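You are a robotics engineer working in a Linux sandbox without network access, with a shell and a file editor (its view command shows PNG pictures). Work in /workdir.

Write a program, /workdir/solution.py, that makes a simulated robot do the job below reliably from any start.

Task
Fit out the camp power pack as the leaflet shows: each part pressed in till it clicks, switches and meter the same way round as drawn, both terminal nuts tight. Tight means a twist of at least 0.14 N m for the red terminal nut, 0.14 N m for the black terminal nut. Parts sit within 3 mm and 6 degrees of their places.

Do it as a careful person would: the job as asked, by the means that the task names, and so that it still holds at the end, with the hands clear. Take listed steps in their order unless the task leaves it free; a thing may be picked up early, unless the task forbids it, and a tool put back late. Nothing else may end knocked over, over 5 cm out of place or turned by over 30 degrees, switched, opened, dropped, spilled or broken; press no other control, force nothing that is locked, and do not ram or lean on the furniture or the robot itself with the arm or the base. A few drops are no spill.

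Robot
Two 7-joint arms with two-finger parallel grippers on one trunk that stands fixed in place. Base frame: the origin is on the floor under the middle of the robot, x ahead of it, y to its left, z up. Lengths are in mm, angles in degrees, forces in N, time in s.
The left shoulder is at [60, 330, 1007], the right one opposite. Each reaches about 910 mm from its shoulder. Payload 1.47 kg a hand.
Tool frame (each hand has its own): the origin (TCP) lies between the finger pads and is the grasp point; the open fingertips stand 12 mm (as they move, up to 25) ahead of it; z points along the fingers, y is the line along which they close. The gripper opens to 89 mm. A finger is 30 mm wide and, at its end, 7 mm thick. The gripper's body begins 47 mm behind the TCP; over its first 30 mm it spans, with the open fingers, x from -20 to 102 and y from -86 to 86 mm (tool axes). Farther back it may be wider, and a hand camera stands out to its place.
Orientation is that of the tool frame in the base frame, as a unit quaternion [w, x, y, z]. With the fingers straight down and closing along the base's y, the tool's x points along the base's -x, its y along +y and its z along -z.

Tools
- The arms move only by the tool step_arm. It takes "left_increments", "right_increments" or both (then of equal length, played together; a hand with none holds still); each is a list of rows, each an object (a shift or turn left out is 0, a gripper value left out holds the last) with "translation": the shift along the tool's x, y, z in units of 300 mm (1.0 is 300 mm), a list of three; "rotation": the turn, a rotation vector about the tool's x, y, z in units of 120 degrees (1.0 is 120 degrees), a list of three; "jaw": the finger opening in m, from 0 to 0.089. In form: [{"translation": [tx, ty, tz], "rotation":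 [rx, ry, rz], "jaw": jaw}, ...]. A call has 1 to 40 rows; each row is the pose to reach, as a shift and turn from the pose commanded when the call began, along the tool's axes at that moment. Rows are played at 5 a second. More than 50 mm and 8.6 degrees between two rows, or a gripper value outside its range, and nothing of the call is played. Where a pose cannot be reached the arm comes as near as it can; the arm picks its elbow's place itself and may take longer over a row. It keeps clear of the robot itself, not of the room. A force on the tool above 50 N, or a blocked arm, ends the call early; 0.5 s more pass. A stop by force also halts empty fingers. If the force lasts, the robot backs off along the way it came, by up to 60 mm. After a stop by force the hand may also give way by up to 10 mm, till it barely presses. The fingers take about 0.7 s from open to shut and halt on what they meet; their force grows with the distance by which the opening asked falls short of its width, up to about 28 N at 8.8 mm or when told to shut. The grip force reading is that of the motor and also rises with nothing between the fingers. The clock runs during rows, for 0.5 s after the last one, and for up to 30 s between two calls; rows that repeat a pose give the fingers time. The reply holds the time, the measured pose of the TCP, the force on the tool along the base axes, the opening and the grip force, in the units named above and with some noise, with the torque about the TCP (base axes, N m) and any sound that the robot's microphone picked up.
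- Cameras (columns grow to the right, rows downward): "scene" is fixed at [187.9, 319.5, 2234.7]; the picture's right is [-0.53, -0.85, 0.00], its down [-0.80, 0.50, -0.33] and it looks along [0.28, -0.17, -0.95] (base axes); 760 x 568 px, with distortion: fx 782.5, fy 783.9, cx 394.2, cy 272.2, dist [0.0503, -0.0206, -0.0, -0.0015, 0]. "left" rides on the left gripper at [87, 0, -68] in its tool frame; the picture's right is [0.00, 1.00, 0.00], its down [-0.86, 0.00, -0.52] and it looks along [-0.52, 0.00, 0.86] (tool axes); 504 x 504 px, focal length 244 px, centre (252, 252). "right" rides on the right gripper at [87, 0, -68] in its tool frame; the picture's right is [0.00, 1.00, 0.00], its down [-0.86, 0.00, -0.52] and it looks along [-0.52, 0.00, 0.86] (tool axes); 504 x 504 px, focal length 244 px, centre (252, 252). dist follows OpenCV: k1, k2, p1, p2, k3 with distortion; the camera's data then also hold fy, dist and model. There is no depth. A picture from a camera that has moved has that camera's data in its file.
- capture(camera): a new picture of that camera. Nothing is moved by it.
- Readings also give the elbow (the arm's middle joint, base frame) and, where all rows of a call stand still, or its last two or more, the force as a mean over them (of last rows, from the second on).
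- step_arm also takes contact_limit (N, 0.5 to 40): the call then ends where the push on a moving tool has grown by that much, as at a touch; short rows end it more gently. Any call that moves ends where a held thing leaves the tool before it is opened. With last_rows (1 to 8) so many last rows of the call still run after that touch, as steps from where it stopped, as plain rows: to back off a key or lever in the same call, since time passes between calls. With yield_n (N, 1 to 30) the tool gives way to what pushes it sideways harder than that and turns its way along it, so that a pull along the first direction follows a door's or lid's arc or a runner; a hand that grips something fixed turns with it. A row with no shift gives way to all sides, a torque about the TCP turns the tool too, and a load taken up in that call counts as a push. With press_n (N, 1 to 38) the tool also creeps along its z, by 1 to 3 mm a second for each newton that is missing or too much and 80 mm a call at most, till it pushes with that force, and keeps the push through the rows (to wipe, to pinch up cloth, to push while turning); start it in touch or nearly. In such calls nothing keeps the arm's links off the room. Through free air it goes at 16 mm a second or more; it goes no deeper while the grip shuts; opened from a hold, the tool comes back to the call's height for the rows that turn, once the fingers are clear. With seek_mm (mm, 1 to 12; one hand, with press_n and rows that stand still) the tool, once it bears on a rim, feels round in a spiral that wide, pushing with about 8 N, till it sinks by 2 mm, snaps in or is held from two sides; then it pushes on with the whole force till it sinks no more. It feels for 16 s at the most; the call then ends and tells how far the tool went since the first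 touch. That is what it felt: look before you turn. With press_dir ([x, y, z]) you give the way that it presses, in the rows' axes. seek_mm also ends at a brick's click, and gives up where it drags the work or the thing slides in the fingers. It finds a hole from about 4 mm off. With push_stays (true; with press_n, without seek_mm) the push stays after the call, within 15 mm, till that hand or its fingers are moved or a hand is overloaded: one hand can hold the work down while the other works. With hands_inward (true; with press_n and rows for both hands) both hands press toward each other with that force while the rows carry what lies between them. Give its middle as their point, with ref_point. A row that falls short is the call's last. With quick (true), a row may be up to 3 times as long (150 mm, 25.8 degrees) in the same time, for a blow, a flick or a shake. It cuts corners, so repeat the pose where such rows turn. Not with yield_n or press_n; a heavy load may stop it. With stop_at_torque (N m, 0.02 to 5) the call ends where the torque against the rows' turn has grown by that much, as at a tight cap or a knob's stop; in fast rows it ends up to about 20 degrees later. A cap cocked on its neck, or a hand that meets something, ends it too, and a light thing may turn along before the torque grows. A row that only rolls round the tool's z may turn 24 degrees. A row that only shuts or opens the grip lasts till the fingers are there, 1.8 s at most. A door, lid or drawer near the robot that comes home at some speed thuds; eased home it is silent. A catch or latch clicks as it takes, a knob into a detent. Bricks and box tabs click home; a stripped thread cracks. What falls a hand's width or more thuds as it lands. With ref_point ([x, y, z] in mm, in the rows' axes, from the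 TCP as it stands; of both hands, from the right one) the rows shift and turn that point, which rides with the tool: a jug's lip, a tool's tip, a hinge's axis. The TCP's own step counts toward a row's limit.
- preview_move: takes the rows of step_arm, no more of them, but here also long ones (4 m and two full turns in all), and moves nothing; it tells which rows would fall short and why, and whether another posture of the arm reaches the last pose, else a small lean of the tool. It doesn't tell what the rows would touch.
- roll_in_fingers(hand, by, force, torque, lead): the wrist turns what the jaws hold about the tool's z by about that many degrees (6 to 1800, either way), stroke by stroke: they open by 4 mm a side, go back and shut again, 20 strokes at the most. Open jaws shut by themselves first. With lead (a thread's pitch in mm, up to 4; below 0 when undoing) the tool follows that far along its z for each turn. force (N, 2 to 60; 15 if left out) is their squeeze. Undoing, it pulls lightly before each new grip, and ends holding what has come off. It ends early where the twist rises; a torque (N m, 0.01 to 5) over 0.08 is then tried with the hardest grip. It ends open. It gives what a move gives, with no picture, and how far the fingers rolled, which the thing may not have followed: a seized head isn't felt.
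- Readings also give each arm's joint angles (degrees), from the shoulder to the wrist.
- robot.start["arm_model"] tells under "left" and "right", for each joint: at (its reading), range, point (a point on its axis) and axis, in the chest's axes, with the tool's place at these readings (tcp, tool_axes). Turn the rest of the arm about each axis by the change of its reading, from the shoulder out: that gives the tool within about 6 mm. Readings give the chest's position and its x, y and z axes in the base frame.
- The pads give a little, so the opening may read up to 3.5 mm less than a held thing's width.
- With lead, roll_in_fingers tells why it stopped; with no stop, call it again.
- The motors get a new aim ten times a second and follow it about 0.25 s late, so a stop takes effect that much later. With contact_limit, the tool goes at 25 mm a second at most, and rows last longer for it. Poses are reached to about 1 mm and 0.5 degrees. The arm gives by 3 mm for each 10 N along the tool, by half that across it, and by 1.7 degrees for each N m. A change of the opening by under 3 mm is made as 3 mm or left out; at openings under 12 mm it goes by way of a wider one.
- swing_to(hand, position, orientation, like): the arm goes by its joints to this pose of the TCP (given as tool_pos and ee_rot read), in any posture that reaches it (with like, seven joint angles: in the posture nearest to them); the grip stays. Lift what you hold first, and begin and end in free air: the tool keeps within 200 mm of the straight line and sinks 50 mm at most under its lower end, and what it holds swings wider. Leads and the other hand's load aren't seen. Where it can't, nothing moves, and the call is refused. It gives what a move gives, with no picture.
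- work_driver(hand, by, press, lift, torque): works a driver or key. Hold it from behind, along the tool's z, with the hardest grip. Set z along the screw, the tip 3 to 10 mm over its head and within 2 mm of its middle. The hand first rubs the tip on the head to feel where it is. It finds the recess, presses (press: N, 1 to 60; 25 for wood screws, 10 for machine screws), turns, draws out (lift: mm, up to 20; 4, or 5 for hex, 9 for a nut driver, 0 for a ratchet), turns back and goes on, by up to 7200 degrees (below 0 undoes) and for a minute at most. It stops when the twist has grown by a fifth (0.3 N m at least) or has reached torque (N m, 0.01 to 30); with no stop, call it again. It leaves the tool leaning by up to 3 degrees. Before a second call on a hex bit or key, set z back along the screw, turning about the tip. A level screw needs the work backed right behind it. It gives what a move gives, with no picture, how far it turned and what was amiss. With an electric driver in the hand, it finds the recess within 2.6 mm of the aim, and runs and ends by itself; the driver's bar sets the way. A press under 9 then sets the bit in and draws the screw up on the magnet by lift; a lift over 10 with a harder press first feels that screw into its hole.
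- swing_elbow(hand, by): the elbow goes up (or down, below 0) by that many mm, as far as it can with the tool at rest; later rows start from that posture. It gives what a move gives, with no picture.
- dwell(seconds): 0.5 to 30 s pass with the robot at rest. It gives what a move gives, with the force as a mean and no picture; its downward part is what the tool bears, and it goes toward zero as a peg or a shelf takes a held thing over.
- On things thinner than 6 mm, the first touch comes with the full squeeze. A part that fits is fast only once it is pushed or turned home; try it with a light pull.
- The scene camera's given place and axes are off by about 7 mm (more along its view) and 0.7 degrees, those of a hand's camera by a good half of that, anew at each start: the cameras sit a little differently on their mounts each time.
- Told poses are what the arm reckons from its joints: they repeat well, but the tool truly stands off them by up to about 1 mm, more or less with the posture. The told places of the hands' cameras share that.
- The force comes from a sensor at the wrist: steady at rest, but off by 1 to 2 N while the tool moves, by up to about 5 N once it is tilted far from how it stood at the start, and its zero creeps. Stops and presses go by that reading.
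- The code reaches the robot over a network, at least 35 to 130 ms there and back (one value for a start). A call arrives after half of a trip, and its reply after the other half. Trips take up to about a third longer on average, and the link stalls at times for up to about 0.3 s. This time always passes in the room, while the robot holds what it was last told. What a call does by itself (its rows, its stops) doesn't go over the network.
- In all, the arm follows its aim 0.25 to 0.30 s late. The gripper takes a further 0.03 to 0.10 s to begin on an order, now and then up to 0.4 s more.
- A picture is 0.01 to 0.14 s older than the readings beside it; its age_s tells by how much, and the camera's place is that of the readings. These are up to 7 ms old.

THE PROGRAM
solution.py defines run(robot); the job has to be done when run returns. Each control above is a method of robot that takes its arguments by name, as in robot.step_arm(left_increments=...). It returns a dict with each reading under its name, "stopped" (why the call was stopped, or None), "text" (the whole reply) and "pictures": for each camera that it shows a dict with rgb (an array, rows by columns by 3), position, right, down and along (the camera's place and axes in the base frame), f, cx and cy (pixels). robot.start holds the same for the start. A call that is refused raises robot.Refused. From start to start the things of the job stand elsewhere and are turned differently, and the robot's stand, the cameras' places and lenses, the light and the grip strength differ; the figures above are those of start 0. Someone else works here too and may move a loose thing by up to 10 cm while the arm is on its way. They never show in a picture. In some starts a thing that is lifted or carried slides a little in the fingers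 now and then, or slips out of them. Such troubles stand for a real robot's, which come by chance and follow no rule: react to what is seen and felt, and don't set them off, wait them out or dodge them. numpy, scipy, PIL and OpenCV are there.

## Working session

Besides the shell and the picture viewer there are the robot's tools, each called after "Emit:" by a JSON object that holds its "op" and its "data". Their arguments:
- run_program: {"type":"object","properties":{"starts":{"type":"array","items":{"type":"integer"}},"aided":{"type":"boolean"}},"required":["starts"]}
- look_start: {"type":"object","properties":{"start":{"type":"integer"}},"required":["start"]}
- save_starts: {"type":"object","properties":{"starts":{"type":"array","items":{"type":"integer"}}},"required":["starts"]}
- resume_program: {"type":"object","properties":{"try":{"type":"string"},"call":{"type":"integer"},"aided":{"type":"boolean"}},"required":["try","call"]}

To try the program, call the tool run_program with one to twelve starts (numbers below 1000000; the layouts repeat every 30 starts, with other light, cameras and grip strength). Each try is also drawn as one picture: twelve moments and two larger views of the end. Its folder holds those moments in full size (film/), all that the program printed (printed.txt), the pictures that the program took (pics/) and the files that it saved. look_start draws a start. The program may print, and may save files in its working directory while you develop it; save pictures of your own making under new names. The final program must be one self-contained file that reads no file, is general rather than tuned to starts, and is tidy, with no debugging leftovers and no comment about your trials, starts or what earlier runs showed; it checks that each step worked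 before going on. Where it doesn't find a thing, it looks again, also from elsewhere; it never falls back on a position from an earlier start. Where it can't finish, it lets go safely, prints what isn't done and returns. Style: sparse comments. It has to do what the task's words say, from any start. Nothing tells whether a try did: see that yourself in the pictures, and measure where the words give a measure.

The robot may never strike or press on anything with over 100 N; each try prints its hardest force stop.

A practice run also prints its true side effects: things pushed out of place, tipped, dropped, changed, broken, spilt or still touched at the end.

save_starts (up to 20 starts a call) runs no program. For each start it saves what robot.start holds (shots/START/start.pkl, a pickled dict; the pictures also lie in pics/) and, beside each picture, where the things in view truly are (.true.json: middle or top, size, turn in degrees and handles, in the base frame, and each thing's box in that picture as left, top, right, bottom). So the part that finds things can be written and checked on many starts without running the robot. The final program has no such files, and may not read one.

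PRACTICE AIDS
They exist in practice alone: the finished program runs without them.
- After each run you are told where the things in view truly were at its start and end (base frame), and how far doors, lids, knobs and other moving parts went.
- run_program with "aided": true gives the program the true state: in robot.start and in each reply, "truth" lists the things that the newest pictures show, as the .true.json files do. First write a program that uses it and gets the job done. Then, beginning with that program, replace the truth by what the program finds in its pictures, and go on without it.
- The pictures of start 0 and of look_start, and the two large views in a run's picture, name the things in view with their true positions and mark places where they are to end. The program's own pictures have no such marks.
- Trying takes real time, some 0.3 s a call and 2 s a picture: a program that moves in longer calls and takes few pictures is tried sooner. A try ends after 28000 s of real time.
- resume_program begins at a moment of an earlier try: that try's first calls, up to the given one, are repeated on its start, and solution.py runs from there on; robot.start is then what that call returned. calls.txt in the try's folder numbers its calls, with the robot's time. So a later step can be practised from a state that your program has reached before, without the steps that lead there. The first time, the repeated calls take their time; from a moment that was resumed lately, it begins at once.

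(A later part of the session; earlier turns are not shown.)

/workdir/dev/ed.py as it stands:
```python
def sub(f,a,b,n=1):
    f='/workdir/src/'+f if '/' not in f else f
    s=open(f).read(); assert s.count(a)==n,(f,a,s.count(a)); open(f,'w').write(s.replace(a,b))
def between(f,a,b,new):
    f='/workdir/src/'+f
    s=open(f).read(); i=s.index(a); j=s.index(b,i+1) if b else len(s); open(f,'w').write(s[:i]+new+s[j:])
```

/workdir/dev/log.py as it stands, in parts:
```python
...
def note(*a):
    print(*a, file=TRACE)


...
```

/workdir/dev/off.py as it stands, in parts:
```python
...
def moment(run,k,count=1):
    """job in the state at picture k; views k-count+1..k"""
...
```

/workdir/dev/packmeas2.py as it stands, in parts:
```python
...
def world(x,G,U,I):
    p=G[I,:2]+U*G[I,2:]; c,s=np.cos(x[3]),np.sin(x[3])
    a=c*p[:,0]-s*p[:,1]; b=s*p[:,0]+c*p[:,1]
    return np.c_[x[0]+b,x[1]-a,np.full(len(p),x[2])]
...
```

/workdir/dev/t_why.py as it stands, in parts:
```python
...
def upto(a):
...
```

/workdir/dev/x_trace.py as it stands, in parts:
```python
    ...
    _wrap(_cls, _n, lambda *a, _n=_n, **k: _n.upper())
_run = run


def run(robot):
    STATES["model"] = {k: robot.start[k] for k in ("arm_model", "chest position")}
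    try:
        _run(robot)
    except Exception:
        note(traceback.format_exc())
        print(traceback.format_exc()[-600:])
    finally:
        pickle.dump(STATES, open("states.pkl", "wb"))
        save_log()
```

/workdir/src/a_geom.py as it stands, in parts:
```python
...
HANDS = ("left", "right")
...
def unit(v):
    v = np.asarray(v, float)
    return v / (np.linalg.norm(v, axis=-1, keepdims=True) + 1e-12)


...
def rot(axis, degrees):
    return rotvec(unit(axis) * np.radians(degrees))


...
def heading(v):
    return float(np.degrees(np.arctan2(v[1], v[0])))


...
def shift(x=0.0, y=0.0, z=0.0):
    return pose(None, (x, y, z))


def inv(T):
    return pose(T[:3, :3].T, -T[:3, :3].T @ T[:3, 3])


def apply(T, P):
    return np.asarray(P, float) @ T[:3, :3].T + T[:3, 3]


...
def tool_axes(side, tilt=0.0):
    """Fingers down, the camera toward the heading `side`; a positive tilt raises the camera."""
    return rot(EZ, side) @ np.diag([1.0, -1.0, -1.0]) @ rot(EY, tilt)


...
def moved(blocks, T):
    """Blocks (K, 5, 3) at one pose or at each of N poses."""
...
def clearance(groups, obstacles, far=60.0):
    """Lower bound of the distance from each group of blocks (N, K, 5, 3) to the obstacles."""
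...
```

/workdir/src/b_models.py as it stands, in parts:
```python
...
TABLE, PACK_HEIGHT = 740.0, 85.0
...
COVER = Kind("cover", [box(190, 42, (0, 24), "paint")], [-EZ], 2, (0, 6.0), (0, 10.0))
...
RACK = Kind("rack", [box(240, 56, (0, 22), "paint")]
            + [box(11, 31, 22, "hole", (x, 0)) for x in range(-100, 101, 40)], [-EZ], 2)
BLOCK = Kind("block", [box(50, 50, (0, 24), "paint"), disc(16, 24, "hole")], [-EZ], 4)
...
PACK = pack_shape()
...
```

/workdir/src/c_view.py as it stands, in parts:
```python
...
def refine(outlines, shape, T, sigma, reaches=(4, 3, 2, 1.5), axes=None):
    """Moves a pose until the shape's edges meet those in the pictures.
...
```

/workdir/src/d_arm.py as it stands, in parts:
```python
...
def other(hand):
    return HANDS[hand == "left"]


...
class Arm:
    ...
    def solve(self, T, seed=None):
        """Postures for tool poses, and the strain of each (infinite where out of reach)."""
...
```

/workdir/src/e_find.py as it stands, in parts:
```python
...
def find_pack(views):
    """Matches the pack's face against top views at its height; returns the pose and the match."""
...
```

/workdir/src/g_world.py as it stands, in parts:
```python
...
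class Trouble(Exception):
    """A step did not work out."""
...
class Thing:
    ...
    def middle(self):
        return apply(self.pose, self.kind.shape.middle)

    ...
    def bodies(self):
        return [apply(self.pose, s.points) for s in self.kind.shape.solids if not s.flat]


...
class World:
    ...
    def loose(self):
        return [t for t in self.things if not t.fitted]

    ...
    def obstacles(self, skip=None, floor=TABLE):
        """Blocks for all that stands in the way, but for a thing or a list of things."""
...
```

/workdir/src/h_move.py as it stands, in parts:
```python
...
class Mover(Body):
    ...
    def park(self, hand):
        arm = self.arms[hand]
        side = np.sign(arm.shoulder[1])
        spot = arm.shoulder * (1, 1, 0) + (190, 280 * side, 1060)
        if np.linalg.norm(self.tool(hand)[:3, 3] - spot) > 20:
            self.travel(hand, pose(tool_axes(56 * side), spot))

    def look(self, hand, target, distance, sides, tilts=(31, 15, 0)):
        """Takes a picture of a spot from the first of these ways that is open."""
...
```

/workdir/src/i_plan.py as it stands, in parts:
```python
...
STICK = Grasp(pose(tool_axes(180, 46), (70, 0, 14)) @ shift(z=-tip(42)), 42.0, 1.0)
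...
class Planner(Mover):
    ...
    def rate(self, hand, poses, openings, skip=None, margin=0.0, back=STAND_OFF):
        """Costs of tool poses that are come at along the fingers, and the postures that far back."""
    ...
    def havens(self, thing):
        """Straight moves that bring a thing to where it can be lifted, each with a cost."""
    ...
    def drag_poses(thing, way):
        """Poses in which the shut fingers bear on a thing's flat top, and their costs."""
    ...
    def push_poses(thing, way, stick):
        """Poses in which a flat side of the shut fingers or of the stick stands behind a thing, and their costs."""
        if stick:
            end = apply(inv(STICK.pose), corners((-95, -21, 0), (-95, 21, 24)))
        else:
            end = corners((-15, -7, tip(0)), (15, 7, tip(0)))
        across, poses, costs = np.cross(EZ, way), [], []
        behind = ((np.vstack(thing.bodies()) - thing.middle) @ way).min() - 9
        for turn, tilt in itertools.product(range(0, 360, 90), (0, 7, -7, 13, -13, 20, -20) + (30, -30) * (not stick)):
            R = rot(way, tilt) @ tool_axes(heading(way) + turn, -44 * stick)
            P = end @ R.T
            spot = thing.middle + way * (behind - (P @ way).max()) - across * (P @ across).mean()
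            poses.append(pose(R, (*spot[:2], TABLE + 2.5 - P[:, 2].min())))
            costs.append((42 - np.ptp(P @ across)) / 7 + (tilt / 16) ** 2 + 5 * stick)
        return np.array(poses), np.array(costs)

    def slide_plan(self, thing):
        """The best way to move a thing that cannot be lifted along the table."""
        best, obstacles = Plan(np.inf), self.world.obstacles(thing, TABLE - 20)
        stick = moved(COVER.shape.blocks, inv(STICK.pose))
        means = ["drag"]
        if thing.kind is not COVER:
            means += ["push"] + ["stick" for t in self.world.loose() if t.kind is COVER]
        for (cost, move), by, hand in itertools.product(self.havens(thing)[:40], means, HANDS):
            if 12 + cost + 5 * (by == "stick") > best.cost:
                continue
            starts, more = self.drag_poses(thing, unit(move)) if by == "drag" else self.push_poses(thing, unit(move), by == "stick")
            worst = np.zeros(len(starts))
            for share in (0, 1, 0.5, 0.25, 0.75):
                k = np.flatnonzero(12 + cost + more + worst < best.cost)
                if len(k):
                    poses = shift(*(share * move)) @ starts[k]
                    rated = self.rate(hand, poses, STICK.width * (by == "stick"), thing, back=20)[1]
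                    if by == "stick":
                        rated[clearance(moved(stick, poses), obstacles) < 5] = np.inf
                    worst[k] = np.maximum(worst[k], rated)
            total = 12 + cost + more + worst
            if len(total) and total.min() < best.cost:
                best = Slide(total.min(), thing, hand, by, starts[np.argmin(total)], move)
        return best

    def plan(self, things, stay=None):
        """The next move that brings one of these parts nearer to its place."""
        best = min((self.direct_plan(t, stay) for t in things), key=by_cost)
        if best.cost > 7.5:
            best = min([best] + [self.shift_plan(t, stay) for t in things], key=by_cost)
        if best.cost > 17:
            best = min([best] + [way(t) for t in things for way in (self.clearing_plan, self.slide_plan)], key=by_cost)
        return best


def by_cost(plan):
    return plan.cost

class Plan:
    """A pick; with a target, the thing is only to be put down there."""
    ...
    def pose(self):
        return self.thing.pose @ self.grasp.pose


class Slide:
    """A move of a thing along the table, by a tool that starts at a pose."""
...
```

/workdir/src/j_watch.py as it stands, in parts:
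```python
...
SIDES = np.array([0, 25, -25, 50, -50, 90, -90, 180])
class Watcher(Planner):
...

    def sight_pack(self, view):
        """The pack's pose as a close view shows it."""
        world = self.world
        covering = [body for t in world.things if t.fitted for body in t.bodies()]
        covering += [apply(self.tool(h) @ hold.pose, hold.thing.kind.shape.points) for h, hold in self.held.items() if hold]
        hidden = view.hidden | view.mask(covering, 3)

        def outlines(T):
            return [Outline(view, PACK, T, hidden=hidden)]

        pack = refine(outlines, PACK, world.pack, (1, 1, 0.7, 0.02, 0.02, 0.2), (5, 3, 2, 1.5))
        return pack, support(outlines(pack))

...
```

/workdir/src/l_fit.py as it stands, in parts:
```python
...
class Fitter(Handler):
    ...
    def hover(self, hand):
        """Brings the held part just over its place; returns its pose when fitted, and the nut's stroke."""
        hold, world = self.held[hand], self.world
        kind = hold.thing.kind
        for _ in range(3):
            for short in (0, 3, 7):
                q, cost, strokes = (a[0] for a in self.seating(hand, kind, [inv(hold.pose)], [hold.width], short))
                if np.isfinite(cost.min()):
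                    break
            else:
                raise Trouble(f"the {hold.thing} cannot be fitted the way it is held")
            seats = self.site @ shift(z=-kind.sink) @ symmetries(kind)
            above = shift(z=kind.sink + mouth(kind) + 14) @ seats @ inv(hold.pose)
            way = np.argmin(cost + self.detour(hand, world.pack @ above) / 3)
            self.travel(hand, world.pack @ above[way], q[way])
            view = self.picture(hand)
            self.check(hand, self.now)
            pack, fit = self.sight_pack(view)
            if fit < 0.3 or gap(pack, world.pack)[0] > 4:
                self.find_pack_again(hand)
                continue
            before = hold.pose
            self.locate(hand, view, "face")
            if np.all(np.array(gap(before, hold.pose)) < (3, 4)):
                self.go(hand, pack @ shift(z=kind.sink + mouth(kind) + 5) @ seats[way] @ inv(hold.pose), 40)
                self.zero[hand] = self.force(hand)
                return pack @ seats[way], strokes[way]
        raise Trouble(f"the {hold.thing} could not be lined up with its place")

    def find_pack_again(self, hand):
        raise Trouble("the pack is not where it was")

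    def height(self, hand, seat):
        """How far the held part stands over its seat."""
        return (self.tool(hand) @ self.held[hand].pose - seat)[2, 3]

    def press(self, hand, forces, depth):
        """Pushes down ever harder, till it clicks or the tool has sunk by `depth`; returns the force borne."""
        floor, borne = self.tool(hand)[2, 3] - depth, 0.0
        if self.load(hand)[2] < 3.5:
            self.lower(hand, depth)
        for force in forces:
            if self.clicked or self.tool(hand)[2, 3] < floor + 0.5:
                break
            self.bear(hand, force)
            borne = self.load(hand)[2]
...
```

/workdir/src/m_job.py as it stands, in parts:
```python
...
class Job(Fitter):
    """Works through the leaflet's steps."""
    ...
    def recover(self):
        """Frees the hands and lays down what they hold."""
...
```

View /tmp/a.png

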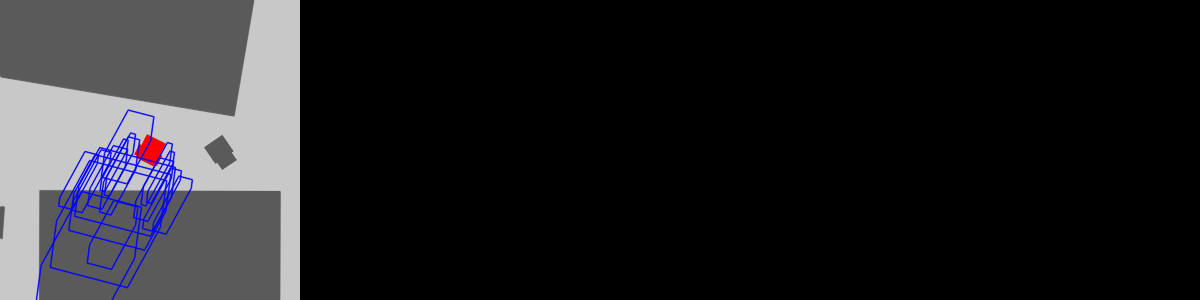

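```bash
cd /workdir/dev; export OMP_NUM_THREADS=1 OPENBLAS_NUM_THREADS=1; cat > t_tmp.py <<'E'
from t_why import *
m,w,t=upto('13:6')
H=m.havens(t); print(len(H),[(round(c,1),mv[:2].round()) for c,mv in H[:12]])
obst=w.obstacles(t,TABLE-20); stick=moved(COVER.shape.blocks,inv(STICK.pose))
for c,mv in H[:5]:
    starts,more=m.push_poses(t,unit(mv),True)
    print('move',mv.round())
    for hand in HANDS:
        rows=[]
        for sh in (0,.25,.5,.75,1):
            P=shift(*(sh*mv))@starts
            ik=np.isfinite(m.arms[hand].solve(P)[1]); r=np.isfinite(m.rate(hand,P,STICK.width,t,back=20)[1]); cl=clearance(moved(stick,P),obst)>=5
            rows.append(''.join('#' if a and b else 'c' if a else 'h' if i else '.' for a,b,i in zip(r,cl,ik)))
        print(' ',hand,*rows)
print([(str(x),x.middle.round()) for x in w.loose() if np.linalg.norm(x.middle-t.middle)<260], w.leaflet[:3,3], heading(w.leaflet[:3,0]))
E
python t_tmp.py
```

```text
3 [(np.float64(6.8), array([  1., 240.])), (np.float64(6.9), array([  1., 280.])), (np.float64(12.0), array([  -1., -280.]))]
move [  1. 240.   0.]
  left ......cc.c.c.c.............. ......c###.#.#.............. ......c###.#.#.............. ......c###.#................ ......##.#..................
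  right .......c.c.c.c......c....... .........#.#.#.............. .............#.............. ............................ ............................
move [  1. 280.   0.]
  left ......cc.c.c.c.............. ......c###.#.#.............. ......c###.#................ ......####.................. ......#.............#.......
  right .......c.c.c.c......c....... .........#.#.#.............. .............#.............. ............................ ............................
move [  -1. -280.    0.]
  left ...................c.####.#. ...................c.##.#.#. ...................c..c.c.c. ........................#.#. ............................
  right ........................#.#. .....c................#.#.#. .....c...............cc.c.c. .....c...............####.#. .....#...............####...
[('blue switch', array([860.,  63., 751.])), ('grey relay', array([856., -32., 754.]))] [948.06 169.36 745.02] -99.52462147746006
```

```bash
cd /workdir/dev; export OMP_NUM_THREADS=1 OPENBLAS_NUM_THREADS=1; cat ed.py; python - <<'E'
from ed import *
f='i_plan.py'
sub(f,'''(tilt / 16) ** 2 + 5 * stick)''','''(tilt / 16) ** 2)''')
between(f,'''    def slide_plan(self, thing):''','''    def plan(self, things, stay=None):''','''    def stick_cost(self, hand):
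        covers = [t for t in self.world.loose() if t.kind is COVER]
        self.stick_hand = hand
        cost = self.plan(covers).cost if covers else np.inf
        self.stick_hand = None
        return cost + 1

    def slide_plan(self, thing):
        """The best way to move a thing that cannot be lifted along the table."""
        best, obstacles = Plan(np.inf), self.world.obstacles(thing, TABLE - 20)
        stick, havens = moved(COVER.shape.blocks, inv(STICK.pose)), self.havens(thing)[:40]
        means = ["drag"] if thing.kind is COVER else ["drag", "push", "stick"]
        for by, hand in itertools.product(means, HANDS):
            base = 12 + (self.stick_cost(hand) if by == "stick" and havens else 0)
            for cost, move in havens:
                if base + cost >= best.cost:
                    break
                starts, total = self.drag_poses(thing, unit(move)) if by == "drag" else self.push_poses(thing, unit(move), by == "stick")
                total, worst = total + base + cost, np.zeros(len(starts))
                for share in (0, 1, 0.5, 0.25, 0.75):
                    k = np.flatnonzero(total + worst < best.cost)
                    if len(k):
                        poses = shift(*(share * move)) @ starts[k]
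                        rated = self.rate(hand, poses, STICK.width * (by == "stick"), thing, back=20)[1]
                        if by == "stick":
                            rated[clearance(moved(stick, poses), obstacles) < 5] = np.inf
                        worst[k] = np.maximum(worst[k], rated)
                total += worst
                if len(total) and total.min() < best.cost:
                    best = Slide(total.min(), thing, hand, by, starts[np.argmin(total)], move)
        return best

''')
sub(f,'''for way in (self.clearing_plan, self.slide_plan)], key=by_cost)
''','''for way in (self.clearing_plan, self.slide_plan)], key=by_cost)
        if not np.isfinite(best.cost) and not self.stick_hand:
            near = [t for t in self.world.loose() if t not in things and t.kind not in (RACK, BLOCK, COVER)
                    and np.linalg.norm(t.middle - things[0].middle) < 130]
            best = min([best] + [self.slide_plan(t) for t in near], key=by_cost)
''')
E
(python t_plan.py 13 15 3 & python t_plan.py 2 24 28 25; wait)
```

```text
def sub(f,a,b,n=1):
    f='/workdir/src/'+f if '/' not in f else f
    s=open(f).read(); assert s.count(a)==n,(f,a,s.count(a)); open(f,'w').write(s.replace(a,b))
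def between(f,a,b,new):
    f='/workdir/src/'+f
    s=open(f).read(); i=s.index(a); j=s.index(b,i+1) if b else len(s); open(f,'w').write(s[:i]+new+s[j:])
2 22s 3li:l23-drag[-155.   41.]l9>l2 6sw:l7>r3 7sw:l7 9sw:r8>r3 16fu:l12>l3 18co:l16-drag[ -41. -155.]l1
13 26s 3li:r9>l3 4US:r8>l3 6sw:FAIL([-13. 154.]) 7sw:l8>r3 9sw:l9~>l3 11re:l30-stick[193. -52.](cover left 8 True tilt 7 wide False)r4 13fu:r10>r3 17fu:l10>l3
15 21s 4US:r6>l3 6sw:l8>r3 7sw:l8>r3 9sw:l10>l4 13fu:l13>l3 14fu:l28-stick[-280.    0.](cover left 6 True tilt 20 wide True)l12>l3 15fu:l11>l3 16fu:r9>r3 17fu:l11~>l3
24 27s 7sw:r9>r3 9sw:l30-stick[160.   0.](cover left 5 False tilt 20 wide True)r10~>r3 13fu:l8>l3 14fu:l12~>l3
28 17s 13fu:r9>r3 14fu:l9>l3 15fu:l6>l3 18co:l14-drag[-20.  35.]l2
3 31s 6sw:r7>r3 7sw:l7>l3 16fu:l7>l3 18co:l14-drag[-200.    0.]l1Traceback (most recent call last):
  File "/workdir/dev/t_plan.py", line 7, in <module>
    m=Planner(R); world_for(n,m); w=m.world; t0=time.time(); out=[]
                  ~~~~~~~~~^^^^^
  File "/workdir/dev/t_plan.py", line 3, in world_for
    load_world(n,m.world)
    ~~~~~~~~~~^^^^^^^^^^^
  File "/workdir/dev/off.py", line 67, in load_world
    d=pickle.load(open(f'/workdir/dev/worlds/{n%30}.pkl','rb')); things=[]
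                  ~~~~^^^^^^^^^^^^^^^^^^^^^^^^^^^^^^^^^^^^^^^^
FileNotFoundError: [Errno 2] No such file or directory: '/workdir/dev/worlds/25.pkl'
```

```bash
cd /workdir/dev; export OMP_NUM_THREADS=1 OPENBLAS_NUM_THREADS=1; python - <<'E'
from ed import *
f='i_plan.py'
between(f,'''        behind = ((np.vstack(thing.bodies()) - thing.middle) @ way).min() - 9''','''        return np.array(poses), np.array(costs)''','''        behind = ((np.vstack(thing.bodies()) - thing.middle) @ way).min()
        tilts = (0, 7, -7, 13, -13, 20, -20) + (30, -30) * (not stick)
        for turn, tilt, room in itertools.product(range(0, 360, 90), tilts, (9, 4)):
            R = rot(way, tilt) @ tool_axes(heading(way) + turn, -44 * stick)
            P = end @ R.T
            spot = thing.middle + way * (behind - room - (P @ way).max()) - across * (P @ across).mean()
            poses.append(pose(R, (*spot[:2], TABLE + 2.5 - P[:, 2].min())))
            costs.append((42 - np.ptp(P @ across)) / 7 + (tilt / 16) ** 2 + 9 - room)
''')
sub(f,'obstacles) < 5] = np.inf','obstacles) < 3] = np.inf')
E
(python t_plan.py 13 & python t_plan.py 15 24; wait)
```

```text
15 22s 4US:r6>l3 6sw:l8>r3 7sw:l8>r3 9sw:l10>l4 13fu:l13>l3 14fu:l28-stick[-280.    0.](cover left 6 True tilt 20 wide True)l12>l3 15fu:l11>l3 16fu:r9>r3 17fu:l11~>l3
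13 24s 3li:r9>l3 4US:r8>l3 6sw:l32-stick[-240.    0.](cover left 9 True tilt 20 wide True)l11>r3 7sw:l8>r3 9sw:l9~>l3 11re:l30-stick[193. -52.](cover left 8 True tilt 7 wide False)r4 13fu:r10>r3 17fu:l10>l3
24 27s 7sw:r9>r3 9sw:l30-stick[160.   0.](cover left 5 False tilt 20 wide True)r10~>r3 13fu:l8>l3 14fu:l12~>l3
```

```bash
cd /workdir; cat src/c_view.py src/e_find.py
```

```text
# ---------------------------------------------------------------- pictures

class Camera:
    """What has been learnt about one hand camera."""

    def __init__(self):
        self.offset = np.zeros(6)
        self.grey = None


class View:
    """One picture, with colours scaled so that the table is 1."""

    def __init__(self, picture, camera, tool, robot):
        self.camera, self.tool, self.robot = camera, tool, robot
        self.rgb = picture["rgb"]
        self.f, self.centre = picture["f"], np.array([picture["cx"], picture["cy"]])
        u, _, vt = np.linalg.svd(np.column_stack([picture["right"], picture["down"], picture["along"]]))
        self.told = pose(u @ vt, picture["position"])
        self.size = np.array(self.rgb.shape[1::-1])
        self.nudge = np.zeros(3)
        self.update()

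    def placed(self, offset, nudge):
        return shift(*nudge) @ self.told @ pose(rotvec(offset[3:]), offset[:3])

    def update(self):
        self.pose = self.placed(self.camera.offset, self.nudge)
        self.eye = self.pose[:3, 3]
        grey = self.camera.grey if self.camera.grey is not None else np.median(self.rgb, (0, 1))
        self.image = cv2.GaussianBlur((self.rgb / grey).astype(np.float32), (0, 0), 0.6)
        self.hidden = self.mask(block_corners(self.robot), 2)

    def project(self, P, T=None):
        T = self.pose if T is None else T
        local = (P - T[:3, 3]) @ T[:3, :3]
        return local[..., :2] / np.maximum(local[..., 2:], 1e-3) * self.f + self.centre - 0.5

    def rays(self, uv):
        flat = (np.asarray(uv, float) + 0.5 - self.centre) / self.f
        return np.concatenate([flat, np.ones_like(flat[..., :1])], -1) @ self.pose[:3, :3].T

    def on_plane(self, uv, z):
        d = self.rays(uv)
        return self.eye + d * ((z - self.eye[2]) / np.minimum(d[..., 2:], -1e-3))

    def inside(self, uv, margin=2):
        return np.all((uv >= margin) & (uv <= self.size - 1 - margin), axis=-1)

    def shows(self, P, hidden):
        uv = self.project(P)
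        px = np.clip(np.round(uv), 0, self.size - 1).astype(int)
        return self.inside(uv, 4) & ((P - self.eye) @ self.pose[:3, 2] > 20) & ~hidden[px[..., 1], px[..., 0]]

    def read(self, uv, image=None, method=cv2.INTER_LINEAR):
        uv = np.asarray(uv, np.float32)
        if not uv.size:
            return np.zeros(uv.shape[:2] + (3,))
        return cv2.remap(self.image if image is None else image, uv[..., 0], uv[..., 1], method,
                         borderMode=cv2.BORDER_REPLICATE)

    def hull(self, P):
        depth = (P - self.eye) @ self.pose[:3, 2] - 10
        if np.any(depth < 0):
            i, j = np.nonzero((depth[:, None] > 0) & (depth < 0))
            P = np.vstack([P[depth > 0], P[i] + (P[j] - P[i]) * (depth[i] / (depth[i] - depth[j]))[:, None]])
        return cv2.convexHull(self.project(P).astype(np.float32))[:, 0]

    def mask(self, bodies, grow=0):
        """Pixels covered by convex bodies, each given by its points."""
        out = np.zeros(self.rgb.shape[:2], np.uint8)
        for P in bodies:
            if np.any((P - self.eye) @ self.pose[:3, 2] > 10):
                cv2.fillConvexPoly(out, np.round(self.hull(P) * 16).astype(np.int32), 1, shift=4)
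        if grow:
            out = cv2.dilate(out, cv2.getStructuringElement(cv2.MORPH_ELLIPSE, (2 * grow + 1,) * 2))
        return out > 0


class Outline:
    """The edges of a shape that a view should show, and the colour step expected across each.

    Edges are left out where the mask `hidden` covers them, or blocks in `screens` stand before them.
    """

    def __init__(self, view, shape, T, paint=None, hidden=None, ground="table", screens=None):
        eye = apply(inv(T), view.eye)
        sight = shape.sample - eye
        facing = np.einsum("nij,nj->ni", shape.faces, unit(sight)) < -0.03
        rim = facing[:, 0] != facing[:, 1]
        flat = np.array([s.flat for s in shape.solids])[shape.owner]
        keep = np.where(flat, facing[:, 1], rim | (facing.all(1) & shape.sharp))
        P = apply(T, shape.sample)
        uv = view.project(P)
        if screens is None:
            keep &= view.shows(P, view.hidden if hidden is None else hidden)
        else:
            keep &= view.shows(P, np.zeros_like(view.hidden))
            keep[keep] = first_hit(screens, view.eye, P[keep] - view.eye) > 1
        i = np.flatnonzero(keep)
        reach = np.linalg.norm(sight[i], axis=1)
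        i = i[shape.cast(eye, sight[i])[0] > 1 - 0.3 / reach]
        along = view.project(P[i] + shape.tangent[i] @ T[:3, :3].T * 0.2) - uv[i]
        long_enough = np.linalg.norm(along, axis=1) > 0.06 * view.f / np.linalg.norm(sight[i], axis=1)
        i, along = i[long_enough], unit(along[long_enough])
        self.view, self.index, self.points = view, i, shape.sample[i]
        self.uv, self.normal = uv[i], np.c_[along[:, 1], -along[:, 0]]
        palette = np.array([COLOURS[s.tint(paint)] for s in shape.solids] + [COLOURS[ground]])
        sides = [palette[shape.cast(eye, view.rays(self.uv + sign * 1.3 * self.normal) @ T[:3, :3])[1]]
                 for sign in (1, -1)]
        self.step = sides[0] - sides[1]
        self.contrast = np.linalg.norm(self.step, axis=1)

    def search(self, reach):
        """Finds each edge across its line; returns the image points and their weights."""
        s = np.arange(-reach - 0.5, reach + 0.6, 0.25)
        values = self.view.read(self.uv[:, None] + self.normal[:, None] * s[:, None], method=cv2.INTER_CUBIC)
        slope = values[:, 4:] - values[:, :-4]
        s = s[2:-2]
        known = self.contrast > 0.3
        strength = np.where(known[:, None], np.einsum("nsc,nc->ns", slope, unit(self.step)),
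                            np.linalg.norm(slope, axis=2))
        best = (strength * np.exp(-0.35 * (s / reach) ** 2)).argmax(1)
        rows = np.arange(len(best))
        for _ in range(3):
            best = np.clip(best, 1, len(s) - 2)
            best += np.sign(strength[rows, best + 1] - strength[rows, best - 1]).astype(int) * (
                np.maximum(strength[rows, best + 1], strength[rows, best - 1]) > strength[rows, best])
        peak = (best > 0) & (best < len(s) - 1)
        best = np.clip(best, 1, len(s) - 2)
        a, b, c = (strength[rows, best + k] for k in (-1, 0, 1))
        self.offset = s[best] + 0.25 * np.clip(0.5 * (a - c) / np.minimum(a - 2 * b + c, -1e-6), -1, 1)
        self.weight = peak * np.clip((b - 0.025) / 0.12, 0, 1) * np.where(known, 1.0, 0.5)
        self.found = self.uv + self.normal * self.offset[:, None]
        return self

    def error(self, T, camera=None):
        return ((self.view.project(apply(T, self.points), camera) - self.found) * self.normal).sum(1)

    def support(self):
        """Share of the expected edges that the picture shows in their place."""
        if len(self.uv) < 8:
            return 0.0
        self.search(2.0)
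        full = np.where(self.contrast > 0.3, 1.0, 0.25)
        hit = np.minimum(self.weight * 2.5, 1) * np.exp(-(self.offset / 0.9) ** 2)
        return float((hit * full).sum() / full.sum())


def support(outlines):
    return float(np.average([o.support() for o in outlines], weights=[len(o.uv) + 1 for o in outlines]))


def refine(outlines, shape, T, sigma, reaches=(4, 3, 2, 1.5), axes=None):
    """Moves a pose until the shape's edges meet those in the pictures.

    `outlines(T)` gives the outlines at a pose; `sigma` is the doubt about the given pose,
    in mm along and degrees about `axes` through the shape's middle.
    """
    frame = pose(np.eye(3) if axes is None else axes, apply(T, shape.middle))
    local = inv(frame) @ T
    sigma = np.asarray(sigma, float)

    def at(x):
        return frame @ pose(rotvec(np.radians(x[3:])), x[:3]) @ local

    x = np.zeros(6)
    for reach in reaches:
        lines = [o.search(reach) for o in outlines(at(x)) if len(o.uv) >= 4]
        if not lines:
            break
        weight = np.concatenate([o.weight for o in lines])

        def errors(x):
            return np.concatenate([o.error(at(x)) for o in lines])

        J = np.column_stack([(errors(x + d) - errors(x)) / 0.02 for d in np.eye(6) * 0.02])
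        for scale in np.linspace(reach * 0.5, max(0.35, reach * 0.22), 4):
            r = errors(x)
            w = weight / (1 + (r / scale) ** 2) ** 2 / 0.8 ** 2
            H = J.T @ (J * w[:, None]) + np.diag(sigma ** -2)
            x = x - np.linalg.solve(H, J.T @ (w * r) + x / sigma ** 2)
    return at(x)


# ---------------------------------------------------------------- finding the pack

def find_pack(views):
    """Matches the pack's face against top views at its height; returns the pose and the match."""
    cell = 4.0
    x, y = np.meshgrid(np.arange(-158, 160, cell / 2) - 1, np.arange(-98, 100, cell / 2) - 1)
    hit = PACK.cast(np.array([0, 0, 1e5]), np.c_[x.ravel(), y.ravel(), np.full(x.size, -1e5)])[1]
    face = np.array([COLOURS[s.colour] for s in PACK.solids], np.float32)[hit].reshape(x.shape + (3,))
    face = cv2.GaussianBlur(cv2.resize(face, None, fx=0.5, fy=0.5, interpolation=cv2.INTER_AREA), (0, 0), 0.8)
    grid = np.stack(np.meshgrid(np.arange(-480, 480, cell), np.arange(-480, 480, cell), 0.0), -1)[:, :, 0]
    best = (-1.0, None)
    for view in views:
        image = cv2.GaussianBlur(view.image, (0, 0), 1.5)
        image[view.hidden] = np.median(image[~view.hidden], 0)
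        for yaw in range(-180, 180, 3):
            frame = pose(rot(EZ, yaw), (550, 0, TABLE + PACK_HEIGHT))
            uv = view.project(apply(frame, grid))
            top = np.where(view.inside(uv)[..., None], view.read(uv, image), np.float32(1))
            _, score, _, (col, row) = cv2.minMaxLoc(cv2.matchTemplate(top, face, cv2.TM_CCOEFF_NORMED))
            if score > best[0] and top[row:row + 50, col:col + 80].std() > 0.03:
                best = (score, frame @ shift(*(grid[row, col] + (158, 98, 0))))
    return best[1], best[0]


def calibrate(views, pack, reaches):
    """Fits the cameras' mounts and the pack's pose to the pack's edges in all views."""
    cameras = list(dict.fromkeys(v.camera for v in views))
    prior = np.concatenate([(30, 30, 1.0, 0.2)] + [(4, 4, 4, 0.008, 0.008, 0.008)] * len(cameras)
                           + [(0.25, 0.25, 0.25)] * len(views))
    x = np.concatenate([(0, 0, pack[2, 3] - TABLE - PACK_HEIGHT, 0)] + [c.offset for c in cameras]
                       + [v.nudge for v in views])
    columns = [np.r_[0:4, 4 + 6 * cameras.index(v.camera) + np.arange(6), 4 + 6 * len(cameras) + 3 * k + np.arange(3)]
               for k, v in enumerate(views)]

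    def pack_at(x):
        return pose(rotvec(EZ * x[3]) @ pack[:3, :3], x[:3] + (*pack[:2, 3], TABLE + PACK_HEIGHT))

    def errors(line, x):
        return line.error(pack_at(x), line.view.placed(x[4:10], x[10:13]))

    for reach in reaches:
        lines = [Outline(v, PACK, pack_at(x)).search(reach) for v in views]
        for scale in np.linspace(reach * 0.6, max(0.35, reach * 0.2), 4):
            H, g = np.diag(prior ** -2), x / prior ** 2
            for line, cols in zip(lines, columns):
                r = errors(line, x[cols])
                J = np.column_stack([(errors(line, x[cols] + d) - r) / 1e-4 for d in np.eye(13) * 1e-4])
                w = line.weight / (1 + (r / scale) ** 2) ** 2 / max(1.0, reach / 2) ** 2
                H[np.ix_(cols, cols)] += J.T @ (J * w[:, None])
                g[cols] += J.T @ (w * r)
            x = x - np.linalg.solve(H, g)
        for view, cols in zip(views, columns):
            view.camera.offset, view.nudge = x[cols[4:10]], x[cols[10:]]
            view.update()
    return pack_at(x)


def learn_grey(views, pack):
    """Scales each camera's colours by those of the table round the pack."""
    P = square((*pack[:2, 3], TABLE), 30, 12.0)
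    for camera in {v.camera for v in views}:
        mine = [v for v in views if v.camera is camera]
        camera.grey = np.median(np.vstack([
            v.read(v.project(P), v.rgb)[v.shows(P, v.hidden | v.mask([apply(pack, PACK.points)], 4))] for v in mine]), 0)
        for view in mine:
            view.update()


def find_table(views, pack):
    """The outline of the table, and the leaflet's pose from the lower edge that it stands on."""
    cell, count = 4.0, 200
    frame = pack @ shift(0, 100, TABLE - pack[2, 3])
    P = apply(frame, square(np.zeros(3), count, cell))
    bare = seen = 0.0
    for view in views:
        value = view.image.mean(2)
        busy = cv2.blur(value ** 2, (5, 5)) - cv2.blur(value, (5, 5)) ** 2 > 0.035 ** 2
        plain = (np.ptp(view.image, axis=2) < 0.14 * value) & (value > 0.7) & (value < 1.25) & ~busy
        shown = view.shows(P, view.hidden | view.mask([apply(pack, PACK.points)], 3))
        shown &= np.linalg.norm(P - view.eye, axis=2) < 700
        bare, seen = bare + shown * view.read(view.project(P), np.float32(plain)), seen + shown
    bare = bare / np.maximum(seen, 1)
    top = ndimage.binary_opening(bare > 0.7, np.ones((7, 7)))
    about = np.all(np.abs(apply(inv(pack), P)[..., :2]) < (330, 170), axis=2)
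    parts = ndimage.label(top | about)[0]
    top &= parts == parts[about][0]
    (left, right), (near, far) = (np.flatnonzero(n > 0.35 * n.max())[[0, -1]] for n in (top.sum(0), top.sum(1)))
    evidence = np.zeros(top.shape, np.float32)
    evidence[near + 2:far - 1, left + 2:right - 1] = ((bare - 0.5) * (seen > 0))[near + 2:far - 1, left + 2:right - 1]
    x, y = np.meshgrid(np.arange(-64, 65) * cell, np.arange(-12, 13) * cell)
    template = np.float32((y < -10) | (np.abs(x) > 222 + np.maximum(y, 0))) - ((np.abs(x) < 210) & (y > 0))
    best = (-np.inf, None)
    for yaw in np.arange(-45, 45, 1.5):
        turned = cv2.warpAffine(evidence, cv2.getRotationMatrix2D((count, count), yaw, 1), evidence.shape)
        _, score, _, at = cv2.minMaxLoc(cv2.matchTemplate(turned, template, cv2.TM_CCORR))
        if score > best[0]:
            best = (score, frame @ pose(rot(EZ, yaw)) @ shift(*((np.add(at, (64, 12)) - count) * cell)))
    leaflet = best[1] @ pose(rot(EX, LEAFLET_SLOPE), (0, 6, 5))
    leaflet = refine(lambda T: [Outline(v, LEAFLET, T) for v in views], LEAFLET, leaflet,
                     (8, 5, 2, 0.3, 0.1, 2), (16, 12, 8, 5, 3), best[1][:3, :3])
    return P[[near, near, far, far], [left, right, right, left]], leaflet, best[0] / np.abs(template).sum() * 2
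```

```bash
cd /workdir/dev; export OMP_NUM_THREADS=1 OPENBLAS_NUM_THREADS=1; python - <<'E'
from ed import *
f='l_fit.py'
between(f,'''    def find_pack_again(self, hand):''','''    def height(self''','''    def find_pack_again(self, hand):
        """Looks at the pack from above with the free hand, in case it has been moved."""
        world, free = self.world, other(hand)
        self.park(hand)
        view = self.look(free, world.pack[:3, 3], 400, heading(world.pack[:3, 3] - self.arms[free].shoulder) + SIDES)
        self.park(free)
        found = [self.sight_pack(view, T) for T in (world.pack, find_pack([view])[0])] if view else []
        pack, fit = max(found, key=lambda f: f[1], default=(None, 0.0))
        if fit < 0.3:
            raise Trouble("the pack is not to be seen")
        for thing in world.things:
            if thing.fitted:
                thing.pose = pack @ inv(world.pack) @ thing.pose
        world.pack, self.known = pack, {}

''')
sub(f,'self.sight_pack(view)','self.sight_pack(view, world.pack)')
f='j_watch.py'
sub(f,'def sight_pack(self, view):','def sight_pack(self, view, guess):')
sub(f,'''        covering = [body for t in world.things if t.fitted for body in t.bodies()]
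''','''        covering = [apply(guess @ inv(world.pack), body) for t in world.things if t.fitted for body in t.bodies()]
''')
sub(f,'refine(outlines, PACK, world.pack, (1, 1, 0.7','refine(outlines, PACK, guess, (1, 1, 0.7')
f='/workdir/dev/x_trace.py'
sub(f,'''_run = run
''','''_run = run
_job_step = Job.step


def _go_on(self, *a):
    try:
        _job_step(self, *a)
    except Exception as e:
        note("GAVE UP", traceback.format_exc())
        print("GAVE UP", a[1], a[0].name, repr(e))
        self.stick_hand = None
        try:
            self.recover()
        except Exception:
            note(traceback.format_exc())
        GIVEN.append(1)
        if len(GIVEN) > 2:
            raise Trouble("too many")


GIVEN = []
Job.step = _go_on
''')
E
cd ..; python dev/build.py all log.py x_trace.py; cd dev; cat > t_tmp.py <<'E'
from off import *
m,vs=moment('026_start5',60)
v=vs[0]; print(m.sight_pack(v,m.world.pack)[1])
E
python t_tmp.py
```

```text
2601 lines
0.6215415153453091
```

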